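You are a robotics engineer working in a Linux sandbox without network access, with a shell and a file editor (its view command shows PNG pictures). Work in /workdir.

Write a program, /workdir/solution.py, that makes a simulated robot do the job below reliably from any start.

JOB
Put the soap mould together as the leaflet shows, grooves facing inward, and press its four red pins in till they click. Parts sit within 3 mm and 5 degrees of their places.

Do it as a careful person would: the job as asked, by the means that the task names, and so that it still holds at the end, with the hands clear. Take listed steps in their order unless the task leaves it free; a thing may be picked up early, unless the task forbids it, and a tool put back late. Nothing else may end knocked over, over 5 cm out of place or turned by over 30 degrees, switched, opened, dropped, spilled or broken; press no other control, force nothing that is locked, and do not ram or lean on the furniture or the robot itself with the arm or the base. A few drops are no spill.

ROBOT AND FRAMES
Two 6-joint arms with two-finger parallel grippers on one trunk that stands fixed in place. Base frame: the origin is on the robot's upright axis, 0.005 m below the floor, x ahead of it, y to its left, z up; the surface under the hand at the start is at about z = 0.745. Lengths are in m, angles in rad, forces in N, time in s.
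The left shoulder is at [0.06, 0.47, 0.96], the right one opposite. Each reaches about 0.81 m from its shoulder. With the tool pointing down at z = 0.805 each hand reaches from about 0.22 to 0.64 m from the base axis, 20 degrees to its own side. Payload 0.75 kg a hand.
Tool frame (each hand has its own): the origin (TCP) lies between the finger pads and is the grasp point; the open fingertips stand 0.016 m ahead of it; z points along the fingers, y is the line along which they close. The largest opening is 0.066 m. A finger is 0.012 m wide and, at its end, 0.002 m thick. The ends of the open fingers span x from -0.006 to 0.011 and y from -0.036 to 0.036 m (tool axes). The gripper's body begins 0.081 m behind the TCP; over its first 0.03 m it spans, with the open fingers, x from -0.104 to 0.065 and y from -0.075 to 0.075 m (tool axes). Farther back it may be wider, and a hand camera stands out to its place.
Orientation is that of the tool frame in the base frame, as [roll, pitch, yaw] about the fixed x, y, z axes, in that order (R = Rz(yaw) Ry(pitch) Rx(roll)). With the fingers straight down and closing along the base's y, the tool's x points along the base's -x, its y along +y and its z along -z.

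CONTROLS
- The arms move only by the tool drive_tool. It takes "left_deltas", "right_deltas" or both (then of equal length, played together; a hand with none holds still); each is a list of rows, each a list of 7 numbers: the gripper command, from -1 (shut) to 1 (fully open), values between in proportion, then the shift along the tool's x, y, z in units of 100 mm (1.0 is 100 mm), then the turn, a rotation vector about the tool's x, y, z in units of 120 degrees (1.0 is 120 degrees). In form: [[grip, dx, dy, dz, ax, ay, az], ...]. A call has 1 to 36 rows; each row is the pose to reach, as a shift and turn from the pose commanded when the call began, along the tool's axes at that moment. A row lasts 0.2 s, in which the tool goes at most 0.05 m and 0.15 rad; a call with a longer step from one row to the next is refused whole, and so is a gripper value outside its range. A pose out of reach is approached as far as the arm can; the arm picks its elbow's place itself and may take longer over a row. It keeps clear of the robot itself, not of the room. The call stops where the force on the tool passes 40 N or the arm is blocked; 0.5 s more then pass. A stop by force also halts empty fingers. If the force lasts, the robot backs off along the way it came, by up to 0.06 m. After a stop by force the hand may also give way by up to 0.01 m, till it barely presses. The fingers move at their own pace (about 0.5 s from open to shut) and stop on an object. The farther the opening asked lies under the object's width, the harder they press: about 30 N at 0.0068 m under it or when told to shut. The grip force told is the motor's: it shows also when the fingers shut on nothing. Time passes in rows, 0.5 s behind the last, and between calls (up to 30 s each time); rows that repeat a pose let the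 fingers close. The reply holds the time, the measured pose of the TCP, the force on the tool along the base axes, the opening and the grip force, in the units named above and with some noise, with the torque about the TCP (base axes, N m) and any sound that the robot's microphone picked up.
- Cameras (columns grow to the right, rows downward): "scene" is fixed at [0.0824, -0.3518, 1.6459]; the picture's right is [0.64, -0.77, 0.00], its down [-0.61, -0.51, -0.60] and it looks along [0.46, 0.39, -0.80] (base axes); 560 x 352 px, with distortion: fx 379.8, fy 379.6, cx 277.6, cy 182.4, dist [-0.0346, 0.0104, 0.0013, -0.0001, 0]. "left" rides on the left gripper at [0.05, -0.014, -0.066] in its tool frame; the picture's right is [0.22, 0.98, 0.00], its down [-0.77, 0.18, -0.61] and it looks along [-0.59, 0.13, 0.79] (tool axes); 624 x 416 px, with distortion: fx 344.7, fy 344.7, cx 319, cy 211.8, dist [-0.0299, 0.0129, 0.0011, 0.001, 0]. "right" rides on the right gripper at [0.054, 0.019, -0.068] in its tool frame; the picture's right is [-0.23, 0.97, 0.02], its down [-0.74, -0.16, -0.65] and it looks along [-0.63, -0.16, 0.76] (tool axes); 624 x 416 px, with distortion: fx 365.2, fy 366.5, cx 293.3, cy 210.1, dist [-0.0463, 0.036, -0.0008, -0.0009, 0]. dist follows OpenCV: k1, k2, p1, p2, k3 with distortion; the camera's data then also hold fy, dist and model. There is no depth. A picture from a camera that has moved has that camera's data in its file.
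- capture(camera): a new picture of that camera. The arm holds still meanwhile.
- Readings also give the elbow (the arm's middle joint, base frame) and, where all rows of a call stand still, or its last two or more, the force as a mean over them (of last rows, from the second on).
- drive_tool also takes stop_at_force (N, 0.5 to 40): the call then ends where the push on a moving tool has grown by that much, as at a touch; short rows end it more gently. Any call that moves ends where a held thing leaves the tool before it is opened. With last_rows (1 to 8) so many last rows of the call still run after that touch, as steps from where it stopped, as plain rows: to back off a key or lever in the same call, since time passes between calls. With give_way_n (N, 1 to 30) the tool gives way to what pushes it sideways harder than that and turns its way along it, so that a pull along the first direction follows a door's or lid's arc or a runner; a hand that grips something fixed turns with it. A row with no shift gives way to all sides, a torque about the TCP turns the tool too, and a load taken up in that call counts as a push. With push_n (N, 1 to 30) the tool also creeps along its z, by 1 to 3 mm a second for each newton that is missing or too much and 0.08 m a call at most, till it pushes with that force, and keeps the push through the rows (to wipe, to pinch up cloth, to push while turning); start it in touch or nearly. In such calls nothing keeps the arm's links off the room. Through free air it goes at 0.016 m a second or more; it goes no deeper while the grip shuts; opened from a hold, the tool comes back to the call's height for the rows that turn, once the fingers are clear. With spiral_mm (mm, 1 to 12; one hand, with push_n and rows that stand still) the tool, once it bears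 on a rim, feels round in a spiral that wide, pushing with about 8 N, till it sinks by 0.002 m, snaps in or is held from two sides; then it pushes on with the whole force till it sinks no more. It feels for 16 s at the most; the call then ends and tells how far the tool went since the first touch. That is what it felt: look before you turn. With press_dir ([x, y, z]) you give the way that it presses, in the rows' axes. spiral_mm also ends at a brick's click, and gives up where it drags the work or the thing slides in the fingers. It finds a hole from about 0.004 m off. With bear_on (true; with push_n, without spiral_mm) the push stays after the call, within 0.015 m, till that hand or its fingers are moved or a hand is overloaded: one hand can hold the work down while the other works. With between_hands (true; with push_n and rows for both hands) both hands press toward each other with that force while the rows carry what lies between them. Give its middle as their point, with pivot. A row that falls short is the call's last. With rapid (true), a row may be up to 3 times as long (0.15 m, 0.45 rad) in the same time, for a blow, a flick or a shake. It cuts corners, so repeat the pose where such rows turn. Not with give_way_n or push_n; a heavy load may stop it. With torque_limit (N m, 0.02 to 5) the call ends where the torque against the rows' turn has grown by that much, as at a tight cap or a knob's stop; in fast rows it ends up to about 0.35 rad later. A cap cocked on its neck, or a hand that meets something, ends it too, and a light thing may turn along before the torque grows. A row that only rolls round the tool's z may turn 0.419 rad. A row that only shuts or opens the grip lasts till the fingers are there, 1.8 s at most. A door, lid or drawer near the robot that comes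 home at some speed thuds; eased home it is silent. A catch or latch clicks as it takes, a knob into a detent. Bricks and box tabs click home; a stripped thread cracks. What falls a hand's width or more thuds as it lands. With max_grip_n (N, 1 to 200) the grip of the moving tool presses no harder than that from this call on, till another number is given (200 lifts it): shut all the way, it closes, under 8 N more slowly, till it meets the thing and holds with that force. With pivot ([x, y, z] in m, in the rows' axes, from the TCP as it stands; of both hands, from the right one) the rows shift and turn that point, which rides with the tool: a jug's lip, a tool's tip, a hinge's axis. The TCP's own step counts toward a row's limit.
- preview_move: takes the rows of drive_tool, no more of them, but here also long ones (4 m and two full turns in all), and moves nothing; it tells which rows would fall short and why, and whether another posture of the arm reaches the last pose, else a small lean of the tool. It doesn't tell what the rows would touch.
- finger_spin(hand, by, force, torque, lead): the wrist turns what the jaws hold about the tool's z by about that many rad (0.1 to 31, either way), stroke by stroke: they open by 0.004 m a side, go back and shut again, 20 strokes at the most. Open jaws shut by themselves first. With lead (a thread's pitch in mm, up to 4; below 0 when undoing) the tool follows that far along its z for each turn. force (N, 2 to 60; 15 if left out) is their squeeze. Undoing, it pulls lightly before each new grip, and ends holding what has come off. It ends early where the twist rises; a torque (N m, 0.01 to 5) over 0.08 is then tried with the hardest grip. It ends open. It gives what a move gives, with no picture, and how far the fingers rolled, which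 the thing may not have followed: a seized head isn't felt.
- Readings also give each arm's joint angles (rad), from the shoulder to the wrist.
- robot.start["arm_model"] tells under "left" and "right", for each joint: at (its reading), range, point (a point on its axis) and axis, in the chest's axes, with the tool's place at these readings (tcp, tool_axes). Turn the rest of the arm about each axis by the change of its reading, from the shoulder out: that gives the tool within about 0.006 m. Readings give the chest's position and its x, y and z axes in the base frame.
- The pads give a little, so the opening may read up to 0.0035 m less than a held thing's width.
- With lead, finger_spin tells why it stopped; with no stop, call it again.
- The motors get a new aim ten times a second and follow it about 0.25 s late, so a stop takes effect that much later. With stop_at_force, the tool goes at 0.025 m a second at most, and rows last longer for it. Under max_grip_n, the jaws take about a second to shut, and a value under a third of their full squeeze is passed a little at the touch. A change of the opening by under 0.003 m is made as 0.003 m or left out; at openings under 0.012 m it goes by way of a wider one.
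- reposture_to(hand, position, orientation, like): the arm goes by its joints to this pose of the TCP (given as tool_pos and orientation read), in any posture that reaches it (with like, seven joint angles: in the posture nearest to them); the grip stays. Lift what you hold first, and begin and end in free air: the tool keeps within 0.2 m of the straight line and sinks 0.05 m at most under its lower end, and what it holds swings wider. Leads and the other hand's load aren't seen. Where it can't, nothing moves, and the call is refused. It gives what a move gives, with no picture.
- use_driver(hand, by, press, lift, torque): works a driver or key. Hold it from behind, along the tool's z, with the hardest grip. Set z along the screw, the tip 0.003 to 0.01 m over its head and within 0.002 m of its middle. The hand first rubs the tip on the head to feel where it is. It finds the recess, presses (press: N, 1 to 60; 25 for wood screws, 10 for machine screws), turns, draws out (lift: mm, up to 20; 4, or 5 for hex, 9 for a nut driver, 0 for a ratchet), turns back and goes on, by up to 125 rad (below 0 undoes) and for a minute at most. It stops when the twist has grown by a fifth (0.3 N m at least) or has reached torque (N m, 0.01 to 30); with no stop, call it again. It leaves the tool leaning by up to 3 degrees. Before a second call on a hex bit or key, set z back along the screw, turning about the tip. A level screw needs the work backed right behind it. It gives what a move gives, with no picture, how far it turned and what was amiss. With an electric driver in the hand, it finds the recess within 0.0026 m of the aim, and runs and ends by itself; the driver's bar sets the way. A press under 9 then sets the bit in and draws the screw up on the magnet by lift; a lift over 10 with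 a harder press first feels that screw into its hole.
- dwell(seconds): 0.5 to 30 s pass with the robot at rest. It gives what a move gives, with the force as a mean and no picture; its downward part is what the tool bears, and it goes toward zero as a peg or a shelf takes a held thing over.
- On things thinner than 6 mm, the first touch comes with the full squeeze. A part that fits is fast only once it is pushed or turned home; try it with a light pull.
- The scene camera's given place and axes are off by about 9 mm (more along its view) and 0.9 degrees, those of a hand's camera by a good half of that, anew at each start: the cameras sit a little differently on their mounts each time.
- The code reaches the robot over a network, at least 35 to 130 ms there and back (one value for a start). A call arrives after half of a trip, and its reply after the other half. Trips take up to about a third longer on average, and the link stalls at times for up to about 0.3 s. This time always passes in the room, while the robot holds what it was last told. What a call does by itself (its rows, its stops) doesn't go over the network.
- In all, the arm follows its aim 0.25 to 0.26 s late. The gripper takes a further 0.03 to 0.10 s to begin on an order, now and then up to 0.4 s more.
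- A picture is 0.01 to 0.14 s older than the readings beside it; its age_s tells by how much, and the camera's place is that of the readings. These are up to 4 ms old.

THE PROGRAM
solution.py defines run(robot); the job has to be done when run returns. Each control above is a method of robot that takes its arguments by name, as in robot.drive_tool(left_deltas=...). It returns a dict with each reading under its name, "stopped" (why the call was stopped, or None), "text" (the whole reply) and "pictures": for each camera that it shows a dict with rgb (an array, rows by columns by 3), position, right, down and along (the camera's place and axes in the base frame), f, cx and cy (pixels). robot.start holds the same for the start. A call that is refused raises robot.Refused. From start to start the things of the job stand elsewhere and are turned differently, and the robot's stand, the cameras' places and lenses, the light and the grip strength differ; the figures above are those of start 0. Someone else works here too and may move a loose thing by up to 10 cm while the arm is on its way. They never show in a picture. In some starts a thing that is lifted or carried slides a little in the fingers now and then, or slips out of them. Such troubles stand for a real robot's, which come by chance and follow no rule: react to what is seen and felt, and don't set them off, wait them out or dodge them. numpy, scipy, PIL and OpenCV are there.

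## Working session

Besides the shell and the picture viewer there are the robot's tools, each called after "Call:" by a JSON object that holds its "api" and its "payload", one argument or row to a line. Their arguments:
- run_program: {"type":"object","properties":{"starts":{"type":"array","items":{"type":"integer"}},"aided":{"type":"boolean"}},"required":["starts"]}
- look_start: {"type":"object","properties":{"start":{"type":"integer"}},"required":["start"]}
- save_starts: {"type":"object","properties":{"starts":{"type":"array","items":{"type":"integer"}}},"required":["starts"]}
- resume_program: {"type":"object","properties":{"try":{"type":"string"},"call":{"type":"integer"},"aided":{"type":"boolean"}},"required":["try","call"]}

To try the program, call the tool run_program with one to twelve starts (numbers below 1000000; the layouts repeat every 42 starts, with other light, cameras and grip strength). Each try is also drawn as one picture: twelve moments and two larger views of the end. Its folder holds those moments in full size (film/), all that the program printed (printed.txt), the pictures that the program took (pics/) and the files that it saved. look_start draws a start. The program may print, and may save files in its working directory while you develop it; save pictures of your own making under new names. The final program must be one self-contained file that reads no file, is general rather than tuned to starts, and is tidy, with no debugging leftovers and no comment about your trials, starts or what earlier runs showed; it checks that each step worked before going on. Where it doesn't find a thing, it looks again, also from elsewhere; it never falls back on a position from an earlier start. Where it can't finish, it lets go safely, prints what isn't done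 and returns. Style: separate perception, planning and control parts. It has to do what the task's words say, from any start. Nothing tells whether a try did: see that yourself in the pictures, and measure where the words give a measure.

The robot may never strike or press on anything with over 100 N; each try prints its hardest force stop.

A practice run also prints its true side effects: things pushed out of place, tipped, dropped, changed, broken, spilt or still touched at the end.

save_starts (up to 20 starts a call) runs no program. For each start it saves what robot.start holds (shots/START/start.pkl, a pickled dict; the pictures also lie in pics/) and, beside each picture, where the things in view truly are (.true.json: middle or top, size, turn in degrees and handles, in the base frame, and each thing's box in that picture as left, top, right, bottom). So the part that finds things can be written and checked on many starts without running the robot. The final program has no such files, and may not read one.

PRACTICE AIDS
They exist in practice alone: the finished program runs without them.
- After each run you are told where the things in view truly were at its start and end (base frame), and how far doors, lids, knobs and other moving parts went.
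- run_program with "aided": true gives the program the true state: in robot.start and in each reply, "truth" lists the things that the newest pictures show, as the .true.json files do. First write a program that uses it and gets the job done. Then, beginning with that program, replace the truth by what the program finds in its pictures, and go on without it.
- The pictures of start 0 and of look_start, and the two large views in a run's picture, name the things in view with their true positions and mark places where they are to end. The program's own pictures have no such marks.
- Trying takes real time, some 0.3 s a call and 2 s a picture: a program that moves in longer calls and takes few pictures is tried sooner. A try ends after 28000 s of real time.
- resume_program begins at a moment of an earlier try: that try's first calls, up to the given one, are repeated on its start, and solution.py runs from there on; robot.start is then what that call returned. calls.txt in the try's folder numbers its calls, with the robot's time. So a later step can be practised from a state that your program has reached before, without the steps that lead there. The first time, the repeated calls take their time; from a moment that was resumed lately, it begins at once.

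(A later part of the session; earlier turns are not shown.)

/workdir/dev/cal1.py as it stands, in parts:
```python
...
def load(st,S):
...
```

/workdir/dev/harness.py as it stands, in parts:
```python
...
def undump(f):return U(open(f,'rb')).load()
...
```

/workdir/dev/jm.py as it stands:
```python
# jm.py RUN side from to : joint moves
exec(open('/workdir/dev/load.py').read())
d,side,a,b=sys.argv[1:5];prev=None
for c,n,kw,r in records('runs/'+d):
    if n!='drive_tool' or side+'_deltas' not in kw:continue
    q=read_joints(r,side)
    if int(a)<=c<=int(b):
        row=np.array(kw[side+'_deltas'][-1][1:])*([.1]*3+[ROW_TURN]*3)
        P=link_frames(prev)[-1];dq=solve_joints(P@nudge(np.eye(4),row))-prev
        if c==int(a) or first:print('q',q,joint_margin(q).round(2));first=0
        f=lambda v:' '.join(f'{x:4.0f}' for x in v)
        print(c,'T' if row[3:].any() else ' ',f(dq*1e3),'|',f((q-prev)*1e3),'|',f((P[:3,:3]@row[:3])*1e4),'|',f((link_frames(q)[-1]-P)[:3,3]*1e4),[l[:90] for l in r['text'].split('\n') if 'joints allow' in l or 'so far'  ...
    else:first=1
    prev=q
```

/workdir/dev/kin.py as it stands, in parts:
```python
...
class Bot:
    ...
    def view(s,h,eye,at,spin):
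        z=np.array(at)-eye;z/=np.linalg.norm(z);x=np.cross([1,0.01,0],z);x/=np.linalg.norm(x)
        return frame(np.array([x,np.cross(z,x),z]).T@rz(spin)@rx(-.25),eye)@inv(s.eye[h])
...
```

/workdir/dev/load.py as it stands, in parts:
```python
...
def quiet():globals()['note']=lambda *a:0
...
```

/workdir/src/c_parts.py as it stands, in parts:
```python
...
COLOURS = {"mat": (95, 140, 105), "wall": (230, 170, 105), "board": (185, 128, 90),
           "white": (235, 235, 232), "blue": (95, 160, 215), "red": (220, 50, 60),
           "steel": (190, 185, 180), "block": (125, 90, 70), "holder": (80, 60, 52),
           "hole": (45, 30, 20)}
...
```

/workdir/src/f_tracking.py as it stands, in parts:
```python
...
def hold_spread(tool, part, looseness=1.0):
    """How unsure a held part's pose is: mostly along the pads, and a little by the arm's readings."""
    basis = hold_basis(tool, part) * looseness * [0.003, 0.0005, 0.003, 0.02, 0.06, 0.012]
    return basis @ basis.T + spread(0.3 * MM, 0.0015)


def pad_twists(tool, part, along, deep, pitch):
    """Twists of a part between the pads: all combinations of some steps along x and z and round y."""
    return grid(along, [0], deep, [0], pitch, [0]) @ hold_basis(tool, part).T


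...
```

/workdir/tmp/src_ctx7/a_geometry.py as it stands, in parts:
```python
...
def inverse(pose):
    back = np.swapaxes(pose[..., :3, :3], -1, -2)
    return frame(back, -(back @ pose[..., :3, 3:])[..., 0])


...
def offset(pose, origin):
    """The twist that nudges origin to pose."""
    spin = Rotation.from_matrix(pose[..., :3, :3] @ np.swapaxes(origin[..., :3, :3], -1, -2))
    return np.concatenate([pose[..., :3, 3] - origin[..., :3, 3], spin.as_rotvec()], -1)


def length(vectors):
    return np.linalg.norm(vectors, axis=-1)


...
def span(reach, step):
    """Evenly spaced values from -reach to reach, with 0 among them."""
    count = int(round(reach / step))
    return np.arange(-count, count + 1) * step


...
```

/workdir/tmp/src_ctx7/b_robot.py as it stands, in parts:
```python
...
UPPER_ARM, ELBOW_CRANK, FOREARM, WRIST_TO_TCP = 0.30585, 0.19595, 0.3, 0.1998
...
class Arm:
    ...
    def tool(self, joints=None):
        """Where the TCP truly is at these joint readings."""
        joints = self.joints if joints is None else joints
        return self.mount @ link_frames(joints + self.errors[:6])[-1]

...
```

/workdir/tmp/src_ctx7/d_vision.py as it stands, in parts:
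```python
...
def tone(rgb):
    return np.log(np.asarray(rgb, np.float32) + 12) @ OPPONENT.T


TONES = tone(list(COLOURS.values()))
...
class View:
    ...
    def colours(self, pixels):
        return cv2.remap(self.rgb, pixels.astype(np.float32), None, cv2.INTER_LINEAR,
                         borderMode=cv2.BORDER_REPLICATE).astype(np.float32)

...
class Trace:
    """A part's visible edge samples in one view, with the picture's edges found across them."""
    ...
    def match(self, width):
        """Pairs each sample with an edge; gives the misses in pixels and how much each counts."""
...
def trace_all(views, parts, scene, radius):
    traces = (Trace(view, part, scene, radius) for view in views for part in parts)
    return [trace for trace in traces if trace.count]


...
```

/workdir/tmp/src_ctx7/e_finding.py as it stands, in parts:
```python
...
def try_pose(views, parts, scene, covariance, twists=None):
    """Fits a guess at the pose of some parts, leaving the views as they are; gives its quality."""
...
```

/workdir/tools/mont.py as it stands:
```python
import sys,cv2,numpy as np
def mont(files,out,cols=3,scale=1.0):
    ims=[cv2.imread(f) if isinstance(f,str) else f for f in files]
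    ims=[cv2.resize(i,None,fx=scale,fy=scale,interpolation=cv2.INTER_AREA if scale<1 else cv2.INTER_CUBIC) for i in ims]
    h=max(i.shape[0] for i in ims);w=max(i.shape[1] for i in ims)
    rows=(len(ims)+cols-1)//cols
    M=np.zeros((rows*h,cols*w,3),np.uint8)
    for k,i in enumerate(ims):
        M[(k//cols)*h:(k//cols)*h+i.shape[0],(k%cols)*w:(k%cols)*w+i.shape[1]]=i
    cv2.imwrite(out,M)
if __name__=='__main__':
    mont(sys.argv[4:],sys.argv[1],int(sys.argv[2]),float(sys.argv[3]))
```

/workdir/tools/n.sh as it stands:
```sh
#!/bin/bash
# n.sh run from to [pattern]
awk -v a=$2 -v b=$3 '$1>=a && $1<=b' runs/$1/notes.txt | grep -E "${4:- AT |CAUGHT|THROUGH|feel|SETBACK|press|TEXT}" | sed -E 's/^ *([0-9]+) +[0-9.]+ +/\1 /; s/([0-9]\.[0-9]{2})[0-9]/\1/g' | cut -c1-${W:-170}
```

```bash
cd /workdir && W=100 tools/n.sh 026_start14 1030 1115 " AT |CAUGHT|THROUGH|guide|watcher" | sed 's/push//'; python dev/jm.py 026_start14 left 1040 1045 | head -1;  python dev/jm.py 026_start13 right 700 705 | head -1; W=100 tools/n.sh 026_start13 660 756 " AT |CAUGHT|THROUGH" | sed 's/push//'
```

```text
1031 AT 38.39 [-1.1 -1.4 2.1 -0.7 -0.8 -0.8]  -3.32 
1038 AT 38.39 [-2.9 -0.3 1.1 -2.6 0.4 3.1]  -0.65 
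1039 guide -3.00 [-2.6 1.9 -3.4 -2.2 1.8 0.2] 2.15
1040 guide -3.00 [-2.3 2.9 -3.9 -2.0 2.0 -0.3] 3.20
1042 AT 38.39 [-2.4 3.8 -1.6 -1.9 1.2 -0.0]  3.20 
1052 AT 38.39 [-2.4 5.5 -3.0 -1.9 1.1 0.1]  1.84 
1052 CAUGHT long divider 1 (37.9, 'short wall')
1053 guide 2.50 [-2.3 3.7 -1.6 -1.8 -0.9 1.8] -0.77
1055 AT 38.39 [-2.4 4.0 -2.2 -1.8 -1.3 1.7]  -0.77 
1056 guide 2.50 [-2.4 4.0 -2.2 -1.8 -1.3 1.7] -0.37
1057 guide 2.50 [-2.4 4.1 -2.0 -1.8 -1.2 1.8] -0.90
1058 guide 2.50 [-2.4 4.1 -2.0 -1.8 -1.2 1.8] -1.13
1059 guide 2.50 [-2.4 4.1 -2.0 -1.8 -1.2 1.9] -0.39
1060 guide 2.50 [-2.4 4.1 -2.0 -1.8 -1.2 1.9] -1.08
1061 guide -3.00 [-2.1 5.5 -5.0 -1.6 0.7 -2.3] -0.11
1063 AT 38.39 [-2.3 5.6 -3.5 -1.8 0.8 0.1]  -0.11 
1073 AT 38.39 [-2.1 5.0 -3.2 -1.5 -1.5 1.8]  -0.26 
1073 CAUGHT long divider 1 (37.9, 'short wall')
1074 guide 2.50 [-2.1 5.7 -3.0 -1.6 0.4 1.7] -0.97
1076 AT 38.39 [-2.3 5.7 -3.4 -1.8 0.4 1.5]  -0.97 
1077 guide 2.50 [-2.2 5.6 -2.4 -1.7 -0.2 2.2] -0.15
1078 guide 2.50 [-2.3 5.1 -1.6 -1.7 -0.6 3.3] -1.74
1079 guide 2.50 [-2.3 5.1 -1.6 -1.7 -0.6 3.3] -1.72
1080 guide 2.50 [-2.1 5.2 -1.5 -1.6 -0.5 3.3] -1.43
1081 guide 2.50 [-2.3 5.1 -1.5 -1.7 -0.7 3.4] -2.24
1082 guide -3.00 [-2.5 5.2 -5.1 -2.0 -0.4 -0.8] -1.16
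1083 guide -3.00 [-2.4 5.4 -5.1 -1.9 -0.2 -1.2] -0.80
1084 guide -3.00 [-2.4 4.9 -8.2 -1.9 -0.5 -4.7] -1.54
1086 AT 38.39 [-2.3 5.4 -3.3 -1.8 -1.1 1.3]  -1.54 
1096 AT 38.39 [-1.4 8.0 -5.7 -0.9 4.8 -3.2]  3.16 
1096 CAUGHT long divider 1 (37.9, 'short wall')
1097 guide 5.00 [-0.9 3.6 2.0 -0.4 0.8 3.8] -3.57
1098 guide 5.00 [-0.5 1.1 5.2 -0.1 -1.2 7.5] -4.14
1101 AT 38.39 [-3.1 -0.9 -4.9 -1.7 -1.6 18.8]  -4.53 
1105 guide 2.50 [1.3 -0.6 5.3 1.5 0.1 3.7] -4.67
1107 AT 38.39 [1.1 0.2 5.1 1.4 -0.1 4.5]  -4.67 
1110 AT 38.39 [0.3 -0.3 2.8 0.5 0.0 1.7]  -3.28 
1111 guide -3.00 [0.4 -0.6 -1.7 0.7 0.2 -4.2] -2.79
1112 guide -3.00 [-1.0 -1.0 -4.9 -0.8 -0.5 -7.0] -3.53
1114 AT 38.39 [-1.4 -0.9 -5.6 -1.2 -0.7 -7.5]  -3.53 
1114 THROUGH long divider 1 (37.9, 'short wall') attempt 3
1115 guide -0.10 [-1.3 -0.5 23.7 -1.3 -0.2 26.8] -3.24
q [-0.69  0.88  0.94 -0.03  1.3  -2.3 ] 0.32
q [0.61 1.11 0.58 0.37 1.15 2.3 ] 0.09
663 AT 39.23 [-0.6 -0.3 6.0 -0.5 1.0 3.4]  0.51 
670 AT 39.23 [-0.2 -1.1 3.5 -0.0 0.9 2.1]  -3.43 
677 AT 39.23 [-3.0 3.5 15.4 -2.8 2.5 16.7]  -1.07 
684 AT 39.23 [-0.6 -0.6 1.9 -0.5 -0.9 1.6]  0.14 
689 AT 39.23 [-0.4 0.9 0.3 -0.0 -0.3 -11.0]  -0.04 
692 AT 39.23 [1.9 -0.3 1.5 3.7 -1.0 -25.8]  -2.55 
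692 CAUGHT long divider 0 (37.9, 'short wall')
695 AT 39.23 [1.7 0.1 3.2 3.8 -1.3 -26.8]  0.67 
703 AT 39.23 [0.4 3.8 2.5 2.6 -0.5 -27.5]  4.25 
713 AT 39.23 [2.1 -0.2 2.5 5.9 -1.3 -38.6]  -0.22 
713 CAUGHT long divider 0 (37.9, 'short wall')
716 AT 39.23 [2.0 -0.7 1.8 5.7 -1.2 -38.6]  4.54 
724 AT 39.23 [1.9 -0.6 2.1 5.7 -1.2 -38.7]  7.76 
729 AT 39.23 [1.5 0.3 0.4 4.9 -0.9 -38.7]  10.83 
729 CAUGHT long divider 0 (37.9, 'short wall')
741 AT 39.23 [-1.4 -0.0 12.4 -1.2 1.8 16.9]  -6.91 
746 AT 39.23 [0.0 0.2 2.2 0.2 -0.3 9.2]  -1.40 
750 AT 39.23 [-0.2 0.1 2.3 -0.1 0.1 3.0]  -0.46 
755 AT 39.23 [-2.1 1.9 -0.1 -2.0 3.6 0.7]  2.89 
```

```bash
cd /workdir && for s in 0 5 13 14 4; do echo == $s; W=100 tools/n.sh 026_start$s 0 300 " AT 0.00|PLACED long" | sed 's/push.*//; s/AT 0.00//; s/PLACED long wall//' | tr '\n' ' '; echo; done; sed -n '/^class Bench/,$p' src/c_parts.py; grep -n -A8 "^GATES" src/c_parts.py
```

```text
== 0
172  [-0.0 -1.4 3.3 -0.0 -1.0 3.8]  179  [-0.8 -0.5 0.1 -0.8 -0.5 -0.0]  184  0 True [-1.0 -0.3 -0.2 -1.0 0.3 0.0 -1.0 -0.2 -0.1] 218  [-1.0 -0.4 0.5 -1.0 -0.2 0.5]  223  1 True [-1.2 -1.0 0.2 -1.2 -0.5 0.5 -1.2 -0.8 0.3] 
== 5
139  [0.4 0.0 1.6 0.3 -0.6 0.5]  144  0 True [0.0 0.0 0.1 0.0 -0.6 0.2 -0.0 -0.3 0.2] 188  [0.3 0.2 0.5 0.3 -0.9 0.5]  195  [0.2 -0.4 0.5 0.2 -1.8 0.5]  202  [0.2 -1.0 0.5 0.2 -2.1 0.5]  207  1 True [0.3 0.6 0.6 0.3 -0.2 0.3 0.4 0.0 0.5] 
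== 13
134  [-0.8 -0.4 0.4 -0.9 -0.9 0.2]  141  [-0.5 -0.3 3.0 -0.5 -0.8 0.8]  146  0 True [-0.2 0.4 0.1 -0.2 -0.4 -0.3 -0.1 -0.1 -0.1] 189  [0.3 -0.1 0.1 0.3 -0.1 1.0]  194  1 True [-0.0 -0.3 -0.0 -0.0 -0.0 0.3 -0.1 0.1 0.1] 
== 14
130  [-1.7 -0.5 2.1 -1.7 0.2 2.3]  135  0 True [-1.2 -1.6 -0.1 -1.2 -0.5 -0.1 -1.2 -0.9 -0.1] 166  [0.4 0.2 1.6 0.4 0.1 1.4]  171  1 True [0.0 -0.1 0.0 0.0 -0.3 0.1 -0.0 -0.7 0.1] 211  1 True [0.2 0.0 0.6 0.2 -0.3 0.9 0.2 -0.2 0.8] 211  0 True [-1.5 -1.4 0.2 -1.5 0.1 0.8 -1.6 -0.9 0.5] 235  1 True [0.2 0.0 0.8 0.2 -0.3 0.7 0.2 -0.2 0.7] 235  0 False [-1.6 -1.6 0.1 -1.6 -0.1 0.3 -1.6 -0.9 0.2] 235  0 False [-1.6 -1.6 0.1 -1.6 -0.1 0.3 -1.6 -0.9 0.2] 285  [0.4 -0.4 0.1 0.4 -0.2 0.5]  290  0 True [0.8 -0.1 0.1 0.8 -0.7 0.1 0.8 -0.3 0.1] 
== 4
129  [-0.3 -0.5 0.1 -0.3 -0.1 0.3]  134  0 True [-0.6 -0.5 -0.4 -0.6 0.2 0.3 -0.7 -0.2 -0.0] 175  [0.1 -0.4 0.3 0.1 0.3 0.4]  180  1 True [0.3 -0.5 0.6 0.3 0.8 0.1 0.4 -0.1 0.4] 
class Bench:
    """The robot's arms, the table and the things on it."""

    def __init__(self, arms, table):
        self.arms, self.table = arms, table
        self.base, self.parts = None, []
        self.home = None  # the base's pose at the start
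        self.outline = None  # of the table's top
        self.fence = np.array([0.2, -0.98, 0]), 0.62  # a wary guess at the room's wall, till it is seen
        self.setbacks, self.dice = 0, np.random.default_rng(0)

    def other(self, arm):
        return self.arms[arm is self.arms[0]]

    @property
    def mould(self):
        return [self.base] + [part for part in self.parts if part.seat is not None]

    @property
    def resting(self):
        return [part for part in self.parts if all(part is not arm.load for arm in self.arms)]

    @property
    def loose(self):
        return [part for part in self.resting if part.seat is None and part.kind not in ("base", "leaflet")]

    @property
    def open_seats(self):
        taken = [(part.kind, part.seat) for part in self.parts if part.checked]
        return [(kind, k) for kind in SEATS for k in range(len(SEATS[kind])) if (kind, k) not in taken]

    @property
    def due_seats(self):
        """The open seats whose turn it is."""
        return [seat for seat in self.open_seats if seat[0] == self.open_seats[0][0]]

    def whim(self, count):
        """Random costs, growing with the setbacks in a row, so that a plan that failed isn't repeated."""
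        return self.setbacks * self.dice.random(count)

    def inset(self, point):
        """How far a point lies inside the table's outline."""
        return cv2.pointPolygonTest(self.outline, (float(point[0]), float(point[1])), True)

    def seat_pose(self, kind, index):
        local = SEATS[kind][index]
        return self.base.pose @ frame(local[:3, :3], local[:3, 3] * self.base.scale)

    def misses(self, part):
        """How far a seated part's marks are off their places, along the seat's axes."""
        return apply(inverse(self.seat_pose(part.kind, part.seat)) @ part.pose, part.marks) - part.marks

    def sits(self, part):
        """Whether a seated part is near enough its place; all but bare long walls are held in it if down."""
        bare = part.kind == "long wall" and self.is_free(part)
        return (np.abs(self.misses(part)) / MM < ((1.6, 2.6, 2.4) if bare else (5, 5, 2.4))).all()

    def is_free(self, part):
        """Whether a seated part could be taken out again."""
        covered = any(mate == part.kind for other in self.mould[1:] for _, mate in GATES[other.kind])
        return not covered and part.kind != "pin"

    def judge(self, part):
        """Counts a part that has been measured in its seat as done, as yet to be pressed, or as loose."""
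        note("PLACED", part.kind, part.seat, self.sits(part), self.misses(part) / MM)  #DBG
        if part.kind == "pin":
            *aside, height = self.misses(part)[0] / MM
            stays = length(aside) < 5
            part.checked = stays and height < (2.5 if part.checked else 1.0)
        else:
            stays = part.checked = self.sits(part) or not self.is_free(part)
        part.seat = part.seat if stays else None

    def crossings(self, kind, index, gate):
        """Where a seat meets the parts at one of its gates: the points as they should be and as they are."""
        seat, (height, mate_kind), pairs = self.seat_pose(kind, index), gate, []
        if mate_kind == "base":
            reach = np.abs(SEATS[kind][index][:3, 0]) @ LINER / 2
            return np.array([apply(seat, grid((-reach, reach), [0], [height]) * MM * self.base.scale)] * 2)
        for mate in self.mould[1:]:
            home = self.seat_pose(mate.kind, mate.seat)
            along, across, up = apply(inverse(home) @ seat, [0, 0, height * MM * mate.scale])
            if mate.kind == mate_kind and (kind != "pin" or abs(across) < 0.01):
                pairs.append([apply(pose, [along, 0, up]) for pose in (home, mate.pose)])
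        return np.swapaxes(pairs, 0, 1)

    def berth(self, kind, index, gate):
        """A seat's pose, moved with the parts that it meets at one of its gates."""
        points = self.crossings(kind, index, gate)[..., :2]
        (proper, actual), lines = points.mean(1), (points[:, -1] - points[:, 0]) @ [1, 1j]
        motion = shift(*actual) @ turn("z", np.angle(lines[1] * lines[0].conj())) @ shift(*-proper)
        return motion @ self.seat_pose(kind, index)

    def clearance(self, centres, radii, ignore=(), table=True):
        """How far each set of balls stays from the furniture and the resting things."""
        gaps = np.minimum(centres[..., 2] - self.table if table else 1.0, box_distance(centres, *PLATFORM))
        gaps = np.minimum(gaps, self.fence[1] - centres @ self.fence[0])
        for part in self.resting:
            if part not in ignore:
                corners = apply(part.pose, grid(*zip(part.shape.low, part.shape.high)) * part.scale)
                low, high = corners.min(0) - 0.08, corners.max(0) + 0.08
                near = (centres[..., 2] < high[2]) & (centres[..., 0] > low[0])
                near &= (centres[..., 1] > low[1]) & (centres[..., 1] < high[1])
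                gaps[near] = np.minimum(gaps[near], part.distance(centres[near]))
        return (gaps - radii).min(-1)
178:GATES = {
179-    "long wall": ((LINER[2], "base"),),
180-    "short wall": ((WALL_HEIGHT, "long wall"), (LAP, "long wall"), (LINER[2], "base")),
181-    "pin": ((SHAFT, "short wall"),),
182-    "long divider": ((WELL, "short wall"),),
183-    "short divider": ((WELL, "long wall"), (DIVIDER_HEIGHT - SLOT_DEPTH, "long divider")),
184-}
185-
186-
```

```bash
cd /workdir && cat > tmp/a.py <<'E'
exec(open('/workdir/dev/load.py').read())
M=pickle.load(open('tmp/moves.pkl','rb'));X=[]
for d,side,seq in M:
    last=np.nan
    for a,b in zip(seq,seq[1:]):
        ma,mb=a['q']-a['q0'],b['q']-b['q0'];bend=b['q'][2]-ELBOW_CRANK;k=.303*np.sin(bend/2)*1e3
        res=np.nan
        if not b['turn'] and not a['turn'] and {'guide','settle'}&set(b['tags']) and bend<.8 and ma[2]*b['dq'][2]>0 and abs(ma[2])>.003 and abs(b['dq'][2])>.002:
            res=(mb-b['dq'])[2]*k
            X.append([length(b['rows'][-1,:3])*1e3,res,b['dq'][2]*k,last,b['c']-a['c'],len(b['rows'])])
        last=res
X=np.array(X)
rs=lambda v:1.48*np.nanmedian(abs(v),0)
for lo,hi in ((0,1),(1,2),(2,3),(3,5),(5,8),(8,30)):
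    s=X[(X[:,0]>lo)&(X[:,0]<hi)];print(lo,hi,len(s),rs(s[:,1]).round(2),np.median(s[:,1]*np.sign(s[:,2])).round(2))
s=X[np.isfinite(X[:,3])];print(len(s),np.corrcoef(s[:,1].clip(-1.5,1.5),s[:,3].clip(-1.5,1.5))[0,1])
E
python tmp/a.py; grep -n -A12 "^def try_pose" src/e_finding.py; grep -n -A4 "^COLOURS" src/c_parts.py; python -c "
exec(open('/workdir/dev/load.py').read());print(dict(zip(COLOURS,TONES)))"
```

```text
0 1 26 0.28 -0.15
1 2 46 0.46 0.15
2 3 40 0.42 -0.05
3 5 87 0.43 -0.12
5 8 78 0.46 0.03
8 30 47 0.57 -0.19
116 -0.21764636319307887
191:def try_pose(views, parts, scene, covariance, twists=None):
192-    """Fits a guess at the pose of some parts, leaving the views as they are; gives its quality."""
193-    poses, pose = [view.pose for view in views], parts[0].pose
194-    if twists is not None:
195-        move_together(parts, nudge(pose, best_twist(views, parts, scene, twists, pose[:3, 3], 24)))
196-    quality = fit(views, scene, [(parts, covariance)]).quality()
197-    for view, pose in zip(views, poses):
198-        view.pose = pose
199-    return quality
200-
201-
202-def sliding_twists(pose, along, across, yaw):
203-    """Level twists of a pose: all combinations of some steps along it, across it and round it."""
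22:COLOURS = {"mat": (95, 140, 105), "wall": (230, 170, 105), "board": (185, 128, 90),
23-           "white": (235, 235, 232), "blue": (95, 160, 215), "red": (220, 50, 60),
24-           "steel": (190, 185, 180), "block": (125, 90, 70), "holder": (80, 60, 52),
25-           "hole": (45, 30, 20)}
26-MATERIAL = {name: index for index, name in enumerate(COLOURS)}
{'mat': array([ 4.82, -0.42,  0.09], dtype=float32), 'wall': array([5.15, 0.34, 0.58], dtype=float32), 'board': array([4.95, 0.41, 0.49], dtype=float32), 'white': array([5.51, 0.  , 0.01], dtype=float32), 'blue': array([ 5.08, -0.57, -0.51], dtype=float32), 'red': array([4.62, 1.58, 0.51], dtype=float32), 'steel': array([5.28, 0.03, 0.04], dtype=float32), 'block': array([4.65, 0.35, 0.37], dtype=float32), 'holder': array([4.32, 0.29, 0.24], dtype=float32), 'hole': array([3.75, 0.37, 0.42], dtype=float32)}
```

```bash
cd /workdir && cp -r src tmp/src_ctx8 && grep -c feel runs/026*/notes.txt; cat > tmp/a.py <<'E'
exec(open('/workdir/dev/load.py').read())
quiet();rng=np.random.default_rng(0);fs=[f for f in glob.glob('runs/02[46]_*/k_*_watch.pkl')];rng.shuffle(fs)
old=Trace.find_edges
def fe(s,along,left,right):s.dbg=along,left[:,0],right[:,0];old(s,along,left,right)
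Trace.find_edges=fe;D={}
for f in fs[:260]:
    views,part,parts=undump(f)[:3]
    for t in trace_all(views,[p for p in parts if p.seat is not None or p is part or p.kind=='base'],parts,3):
        m,w=t.match(1.);ok=(w>.5*t.weight)&(t.weight>0);along,l,r=t.dbg;n=along[:,::-1]*[1,-1]
        for sg,e in((1,l),(-1,r)):
            o=tone(t.view.colours((t.origin+n*(-m[:,None]+sg*1.5))[None])[0])
            mat=length(e[:,None,1:]-TONES[:,1:]).argmin(1)
            for k in np.nonzero(ok)[0]:D.setdefault(list(COLOURS)[mat[k]],[]).append(o[k]-e[k])
for k,v in D.items():
    v=np.array(v);print(k,len(v),*[np.percentile(v[:,j],[3,15,50,85,97]) for j in(1,2)],np.percentile(length(v[:,1:]),[50,85,97]))
E
python tmp/a.py
```

```text
runs/026_start0/notes.txt:13
runs/026_start13/notes.txt:44
runs/026_start14/notes.txt:31
runs/026_start4/notes.txt:18
runs/026_start5/notes.txt:0
runs/026_start9/notes.txt:0
white 57033 [-0.1  -0.04  0.03  0.08  0.16] [-0.13 -0.06 -0.01  0.04  0.12] [0.06 0.12 0.22]
wall 158995 [-0.22 -0.12 -0.02  0.08  0.18] [-0.36 -0.25 -0.11  0.07  0.26] [0.17 0.3  0.45]
board 21283 [-0.21 -0.14 -0.07  0.02  0.08] [-0.33 -0.23 -0.09  0.09  0.26] [0.16 0.28 0.4 ]
mat 31780 [0.11 0.2  0.29 0.4  0.62] [-0.16 -0.09 -0.01  0.09  0.21] [0.31 0.41 0.64]
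red 9279 [-1.17 -0.79 -0.52 -0.27  0.13] [-0.37 -0.22  0.    0.25  0.63] [0.58 0.85 1.23]
steel 1905 [-0.14 -0.04  0.04  0.16  0.32] [-0.07 -0.03  0.04  0.23  0.45] [0.09 0.29 0.56]
hole 4507 [-0.12 -0.05  0.04  0.16  0.27] [-0.08  0.05  0.21  0.41  0.63] [0.23 0.44 0.66]
holder 722 [-0.27 -0.1   0.05  0.12  0.17] [-0.25 -0.    0.22  0.35  0.46] [0.26 0.38 0.53]
block 574 [-0.16 -0.04  0.07  0.16  0.22] [-0.2  -0.08  0.23  0.37  0.44] [0.28 0.39 0.48]
blue 18574 [-0.08  0.04  0.21  0.37  0.54] [-0.07  0.06  0.18  0.31  0.47] [0.28 0.48 0.72]
```

```bash
cd /workdir && cat > tmp/a.py <<'E'
exec(open('/workdir/dev/load.py').read())
quiet()
for c0,cs in((1035,(1040,1046,1053,1060)),(899,(904,911,918,924))):
  def get(c):
    views,part,parts=undump(f'runs/026_start13/k_{c:04d}_watch.pkl')[:3];arm=[v.arm for v in views if v.arm.load is part][0]
    for v in views:v.pose=v.reckoned
    return views,part,parts,arm
  hold=get(c0)[3].hold
  for c in cs:
    views,part,parts,arm=get(c);tool=arm.tool();r=[]
    for tw in(None,pad_twists(tool,part,span(0.007,0.001),span(0.007,0.001),span(0.09,0.01))):
        part.pose=tool@hold;q=try_pose(views,[part],parts,hold_spread(tool,part),tw);r+=[round(q,2),offset(inverse(tool)@part.pose@inverse(hold),np.eye(4))*1e3]
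    print(c,*r)
E
python tmp/a.py; grep -h watcher runs/02[46]*/notes.txt | python -c "
import sys,numpy as np
v=np.array([l.split('[')[1].split(']')[0].split() for l in sys.stdin],float);e=np.degrees(np.arcsin(v[:,2]/np.linalg.norm(v,axis=1)));print(np.histogram(e,[-90,0,12,21,31,42,54,67,90]))"
```

```text
1040 0.5 [ -0.73  -0.39   1.37 -11.46  13.1   -0.32] 0.52 [  2.22   0.05  -2.06   1.71 -28.91   7.87]
1046 0.49 [ -0.28  -0.21   0.56 -10.44 -17.07  -0.85] 0.49 [ -0.19  -0.21   0.67 -10.85 -17.24   0.39]
1053 0.44 [  0.19  -0.29   0.99  -7.7  -15.83   2.11] 0.45 [  0.28  -0.26   1.05  -6.99 -17.56   4.03]
1060 0.47 [  0.45  -0.26   0.77  -5.86 -17.34   6.08] 0.46 [  0.5   -0.25   0.82  -5.2  -18.56   7.25]
904 0.5 [-0.73  0.09  0.93 -4.52 -0.83 -4.22] 0.5 [  1.97   0.39  -3.12   9.2  -25.89   4.14]
911 0.48 [-0.86  0.07  1.09 -6.08  2.33 -4.56] 0.48 [-0.86  0.07  1.09 -6.08  2.33 -4.56]
918 0.45 [-0.54  0.05  0.61 -2.81 -3.95 -5.27] 0.45 [-0.53  0.05  0.61 -2.81 -3.97 -5.23]
924 0.48 [-0.38  0.06  0.4  -4.24 -2.33  0.66] 0.48 [-0.38  0.06  0.4  -4.24 -2.33  0.66]
(array([  0,   3, 157,  83,  34,  37,   9,   0]), array([-90,   0,  12,  21,  31,  42,  54,  67,  90]))
```

```bash
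cd /workdir && cat tools/sub.py | head -30; grep -n -B1 -A12 "def marks" src/c_parts.py; grep -n -A8 "^def offset\|^def nudge" src/a_geometry.py; grep -n "marks" src/*.py | grep -v "^src/[ij]_" | cut -c1-150
```

```text
import glob
def sub(f,a,b):
    f=glob.glob('/workdir/src/'+f+'*')[0] if '/' not in f else f
    s=open(f).read();assert s.count(a)==1,(f,s.count(a),a);open(f,'w').write(s.replace(a,b))
def between(f,a,b,new):
    f=glob.glob('/workdir/src/'+f+'*')[0] if '/' not in f else f
    s=open(f).read();i=s.index(a);j=s.index(b,i+1) if b else len(s);open(f,'w').write(s[:i]+new+s[j:])
212-    @property
213:    def marks(self):
214-        """The points, in its own frame, by which its place is judged: the leading ones, then its top."""
215-        x, _, z = self.size
216-        ends = [[0, 0, 0]] if self.kind == "pin" else [[-x / 2, 0, 0], [x / 2, 0, 0]]
217-        return np.array(ends + [[0, 0, z]])
218-
219-    def balls(self):
220-        """Balls (x, y, z, radius) that roughly fill the part, in its own frame."""
221-        x, y, z = self.size
222-        if self.kind == "pin":
223-            shaft = [[0, 0, h, PIN_RADIUS] for h in range(3, 52, 8)]
224-            head = [0, 0, PIN_LENGTH - HEAD_LENGTH / 2, HEAD_RADIUS]
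225-            return np.array(shaft + [head]) * MM * self.scale
63:def nudge(pose, twist):
64-    """The pose shifted, and turned about its own origin, by a twist."""
65-    twist = np.asarray(twist, float)
66-    spin = Rotation.from_rotvec(twist[..., 3:]).as_matrix()
67-    return frame(spin @ pose[..., :3, :3], pose[..., :3, 3] + twist[..., :3])
68-
69-
70:def offset(pose, origin):
71-    """The twist that nudges origin to pose."""
72-    spin = Rotation.from_matrix(pose[..., :3, :3] @ np.swapaxes(origin[..., :3, :3], -1, -2))
73-    return np.concatenate([pose[..., :3, 3] - origin[..., :3, 3], spin.as_rotvec()], -1)
74-
75-
76-def length(vectors):
77-    return np.linalg.norm(vectors, axis=-1)
78-
src/c_parts.py:213:    def marks(self):
src/c_parts.py:292:        """How far a seated part's marks are off their places, along the seat's axes."""
src/c_parts.py:293:        return apply(inverse(self.seat_pose(part.kind, part.seat)) @ part.pose, part.marks) - part.marks
src/g_planning.py:136:    marks = levers(apply(part.pose, part.marks[:-1]), part.pose[:3, 3]) * [[1], [1], [0.6]]
src/g_planning.py:137:    variance = np.einsum("mai,nij,maj->nm", marks, covariance, marks, optimize=True)
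src/h_routes.py:232:    insets = np.array([min(map(bench.inset, marks)) for marks in apply(poses, part.marks)])
```

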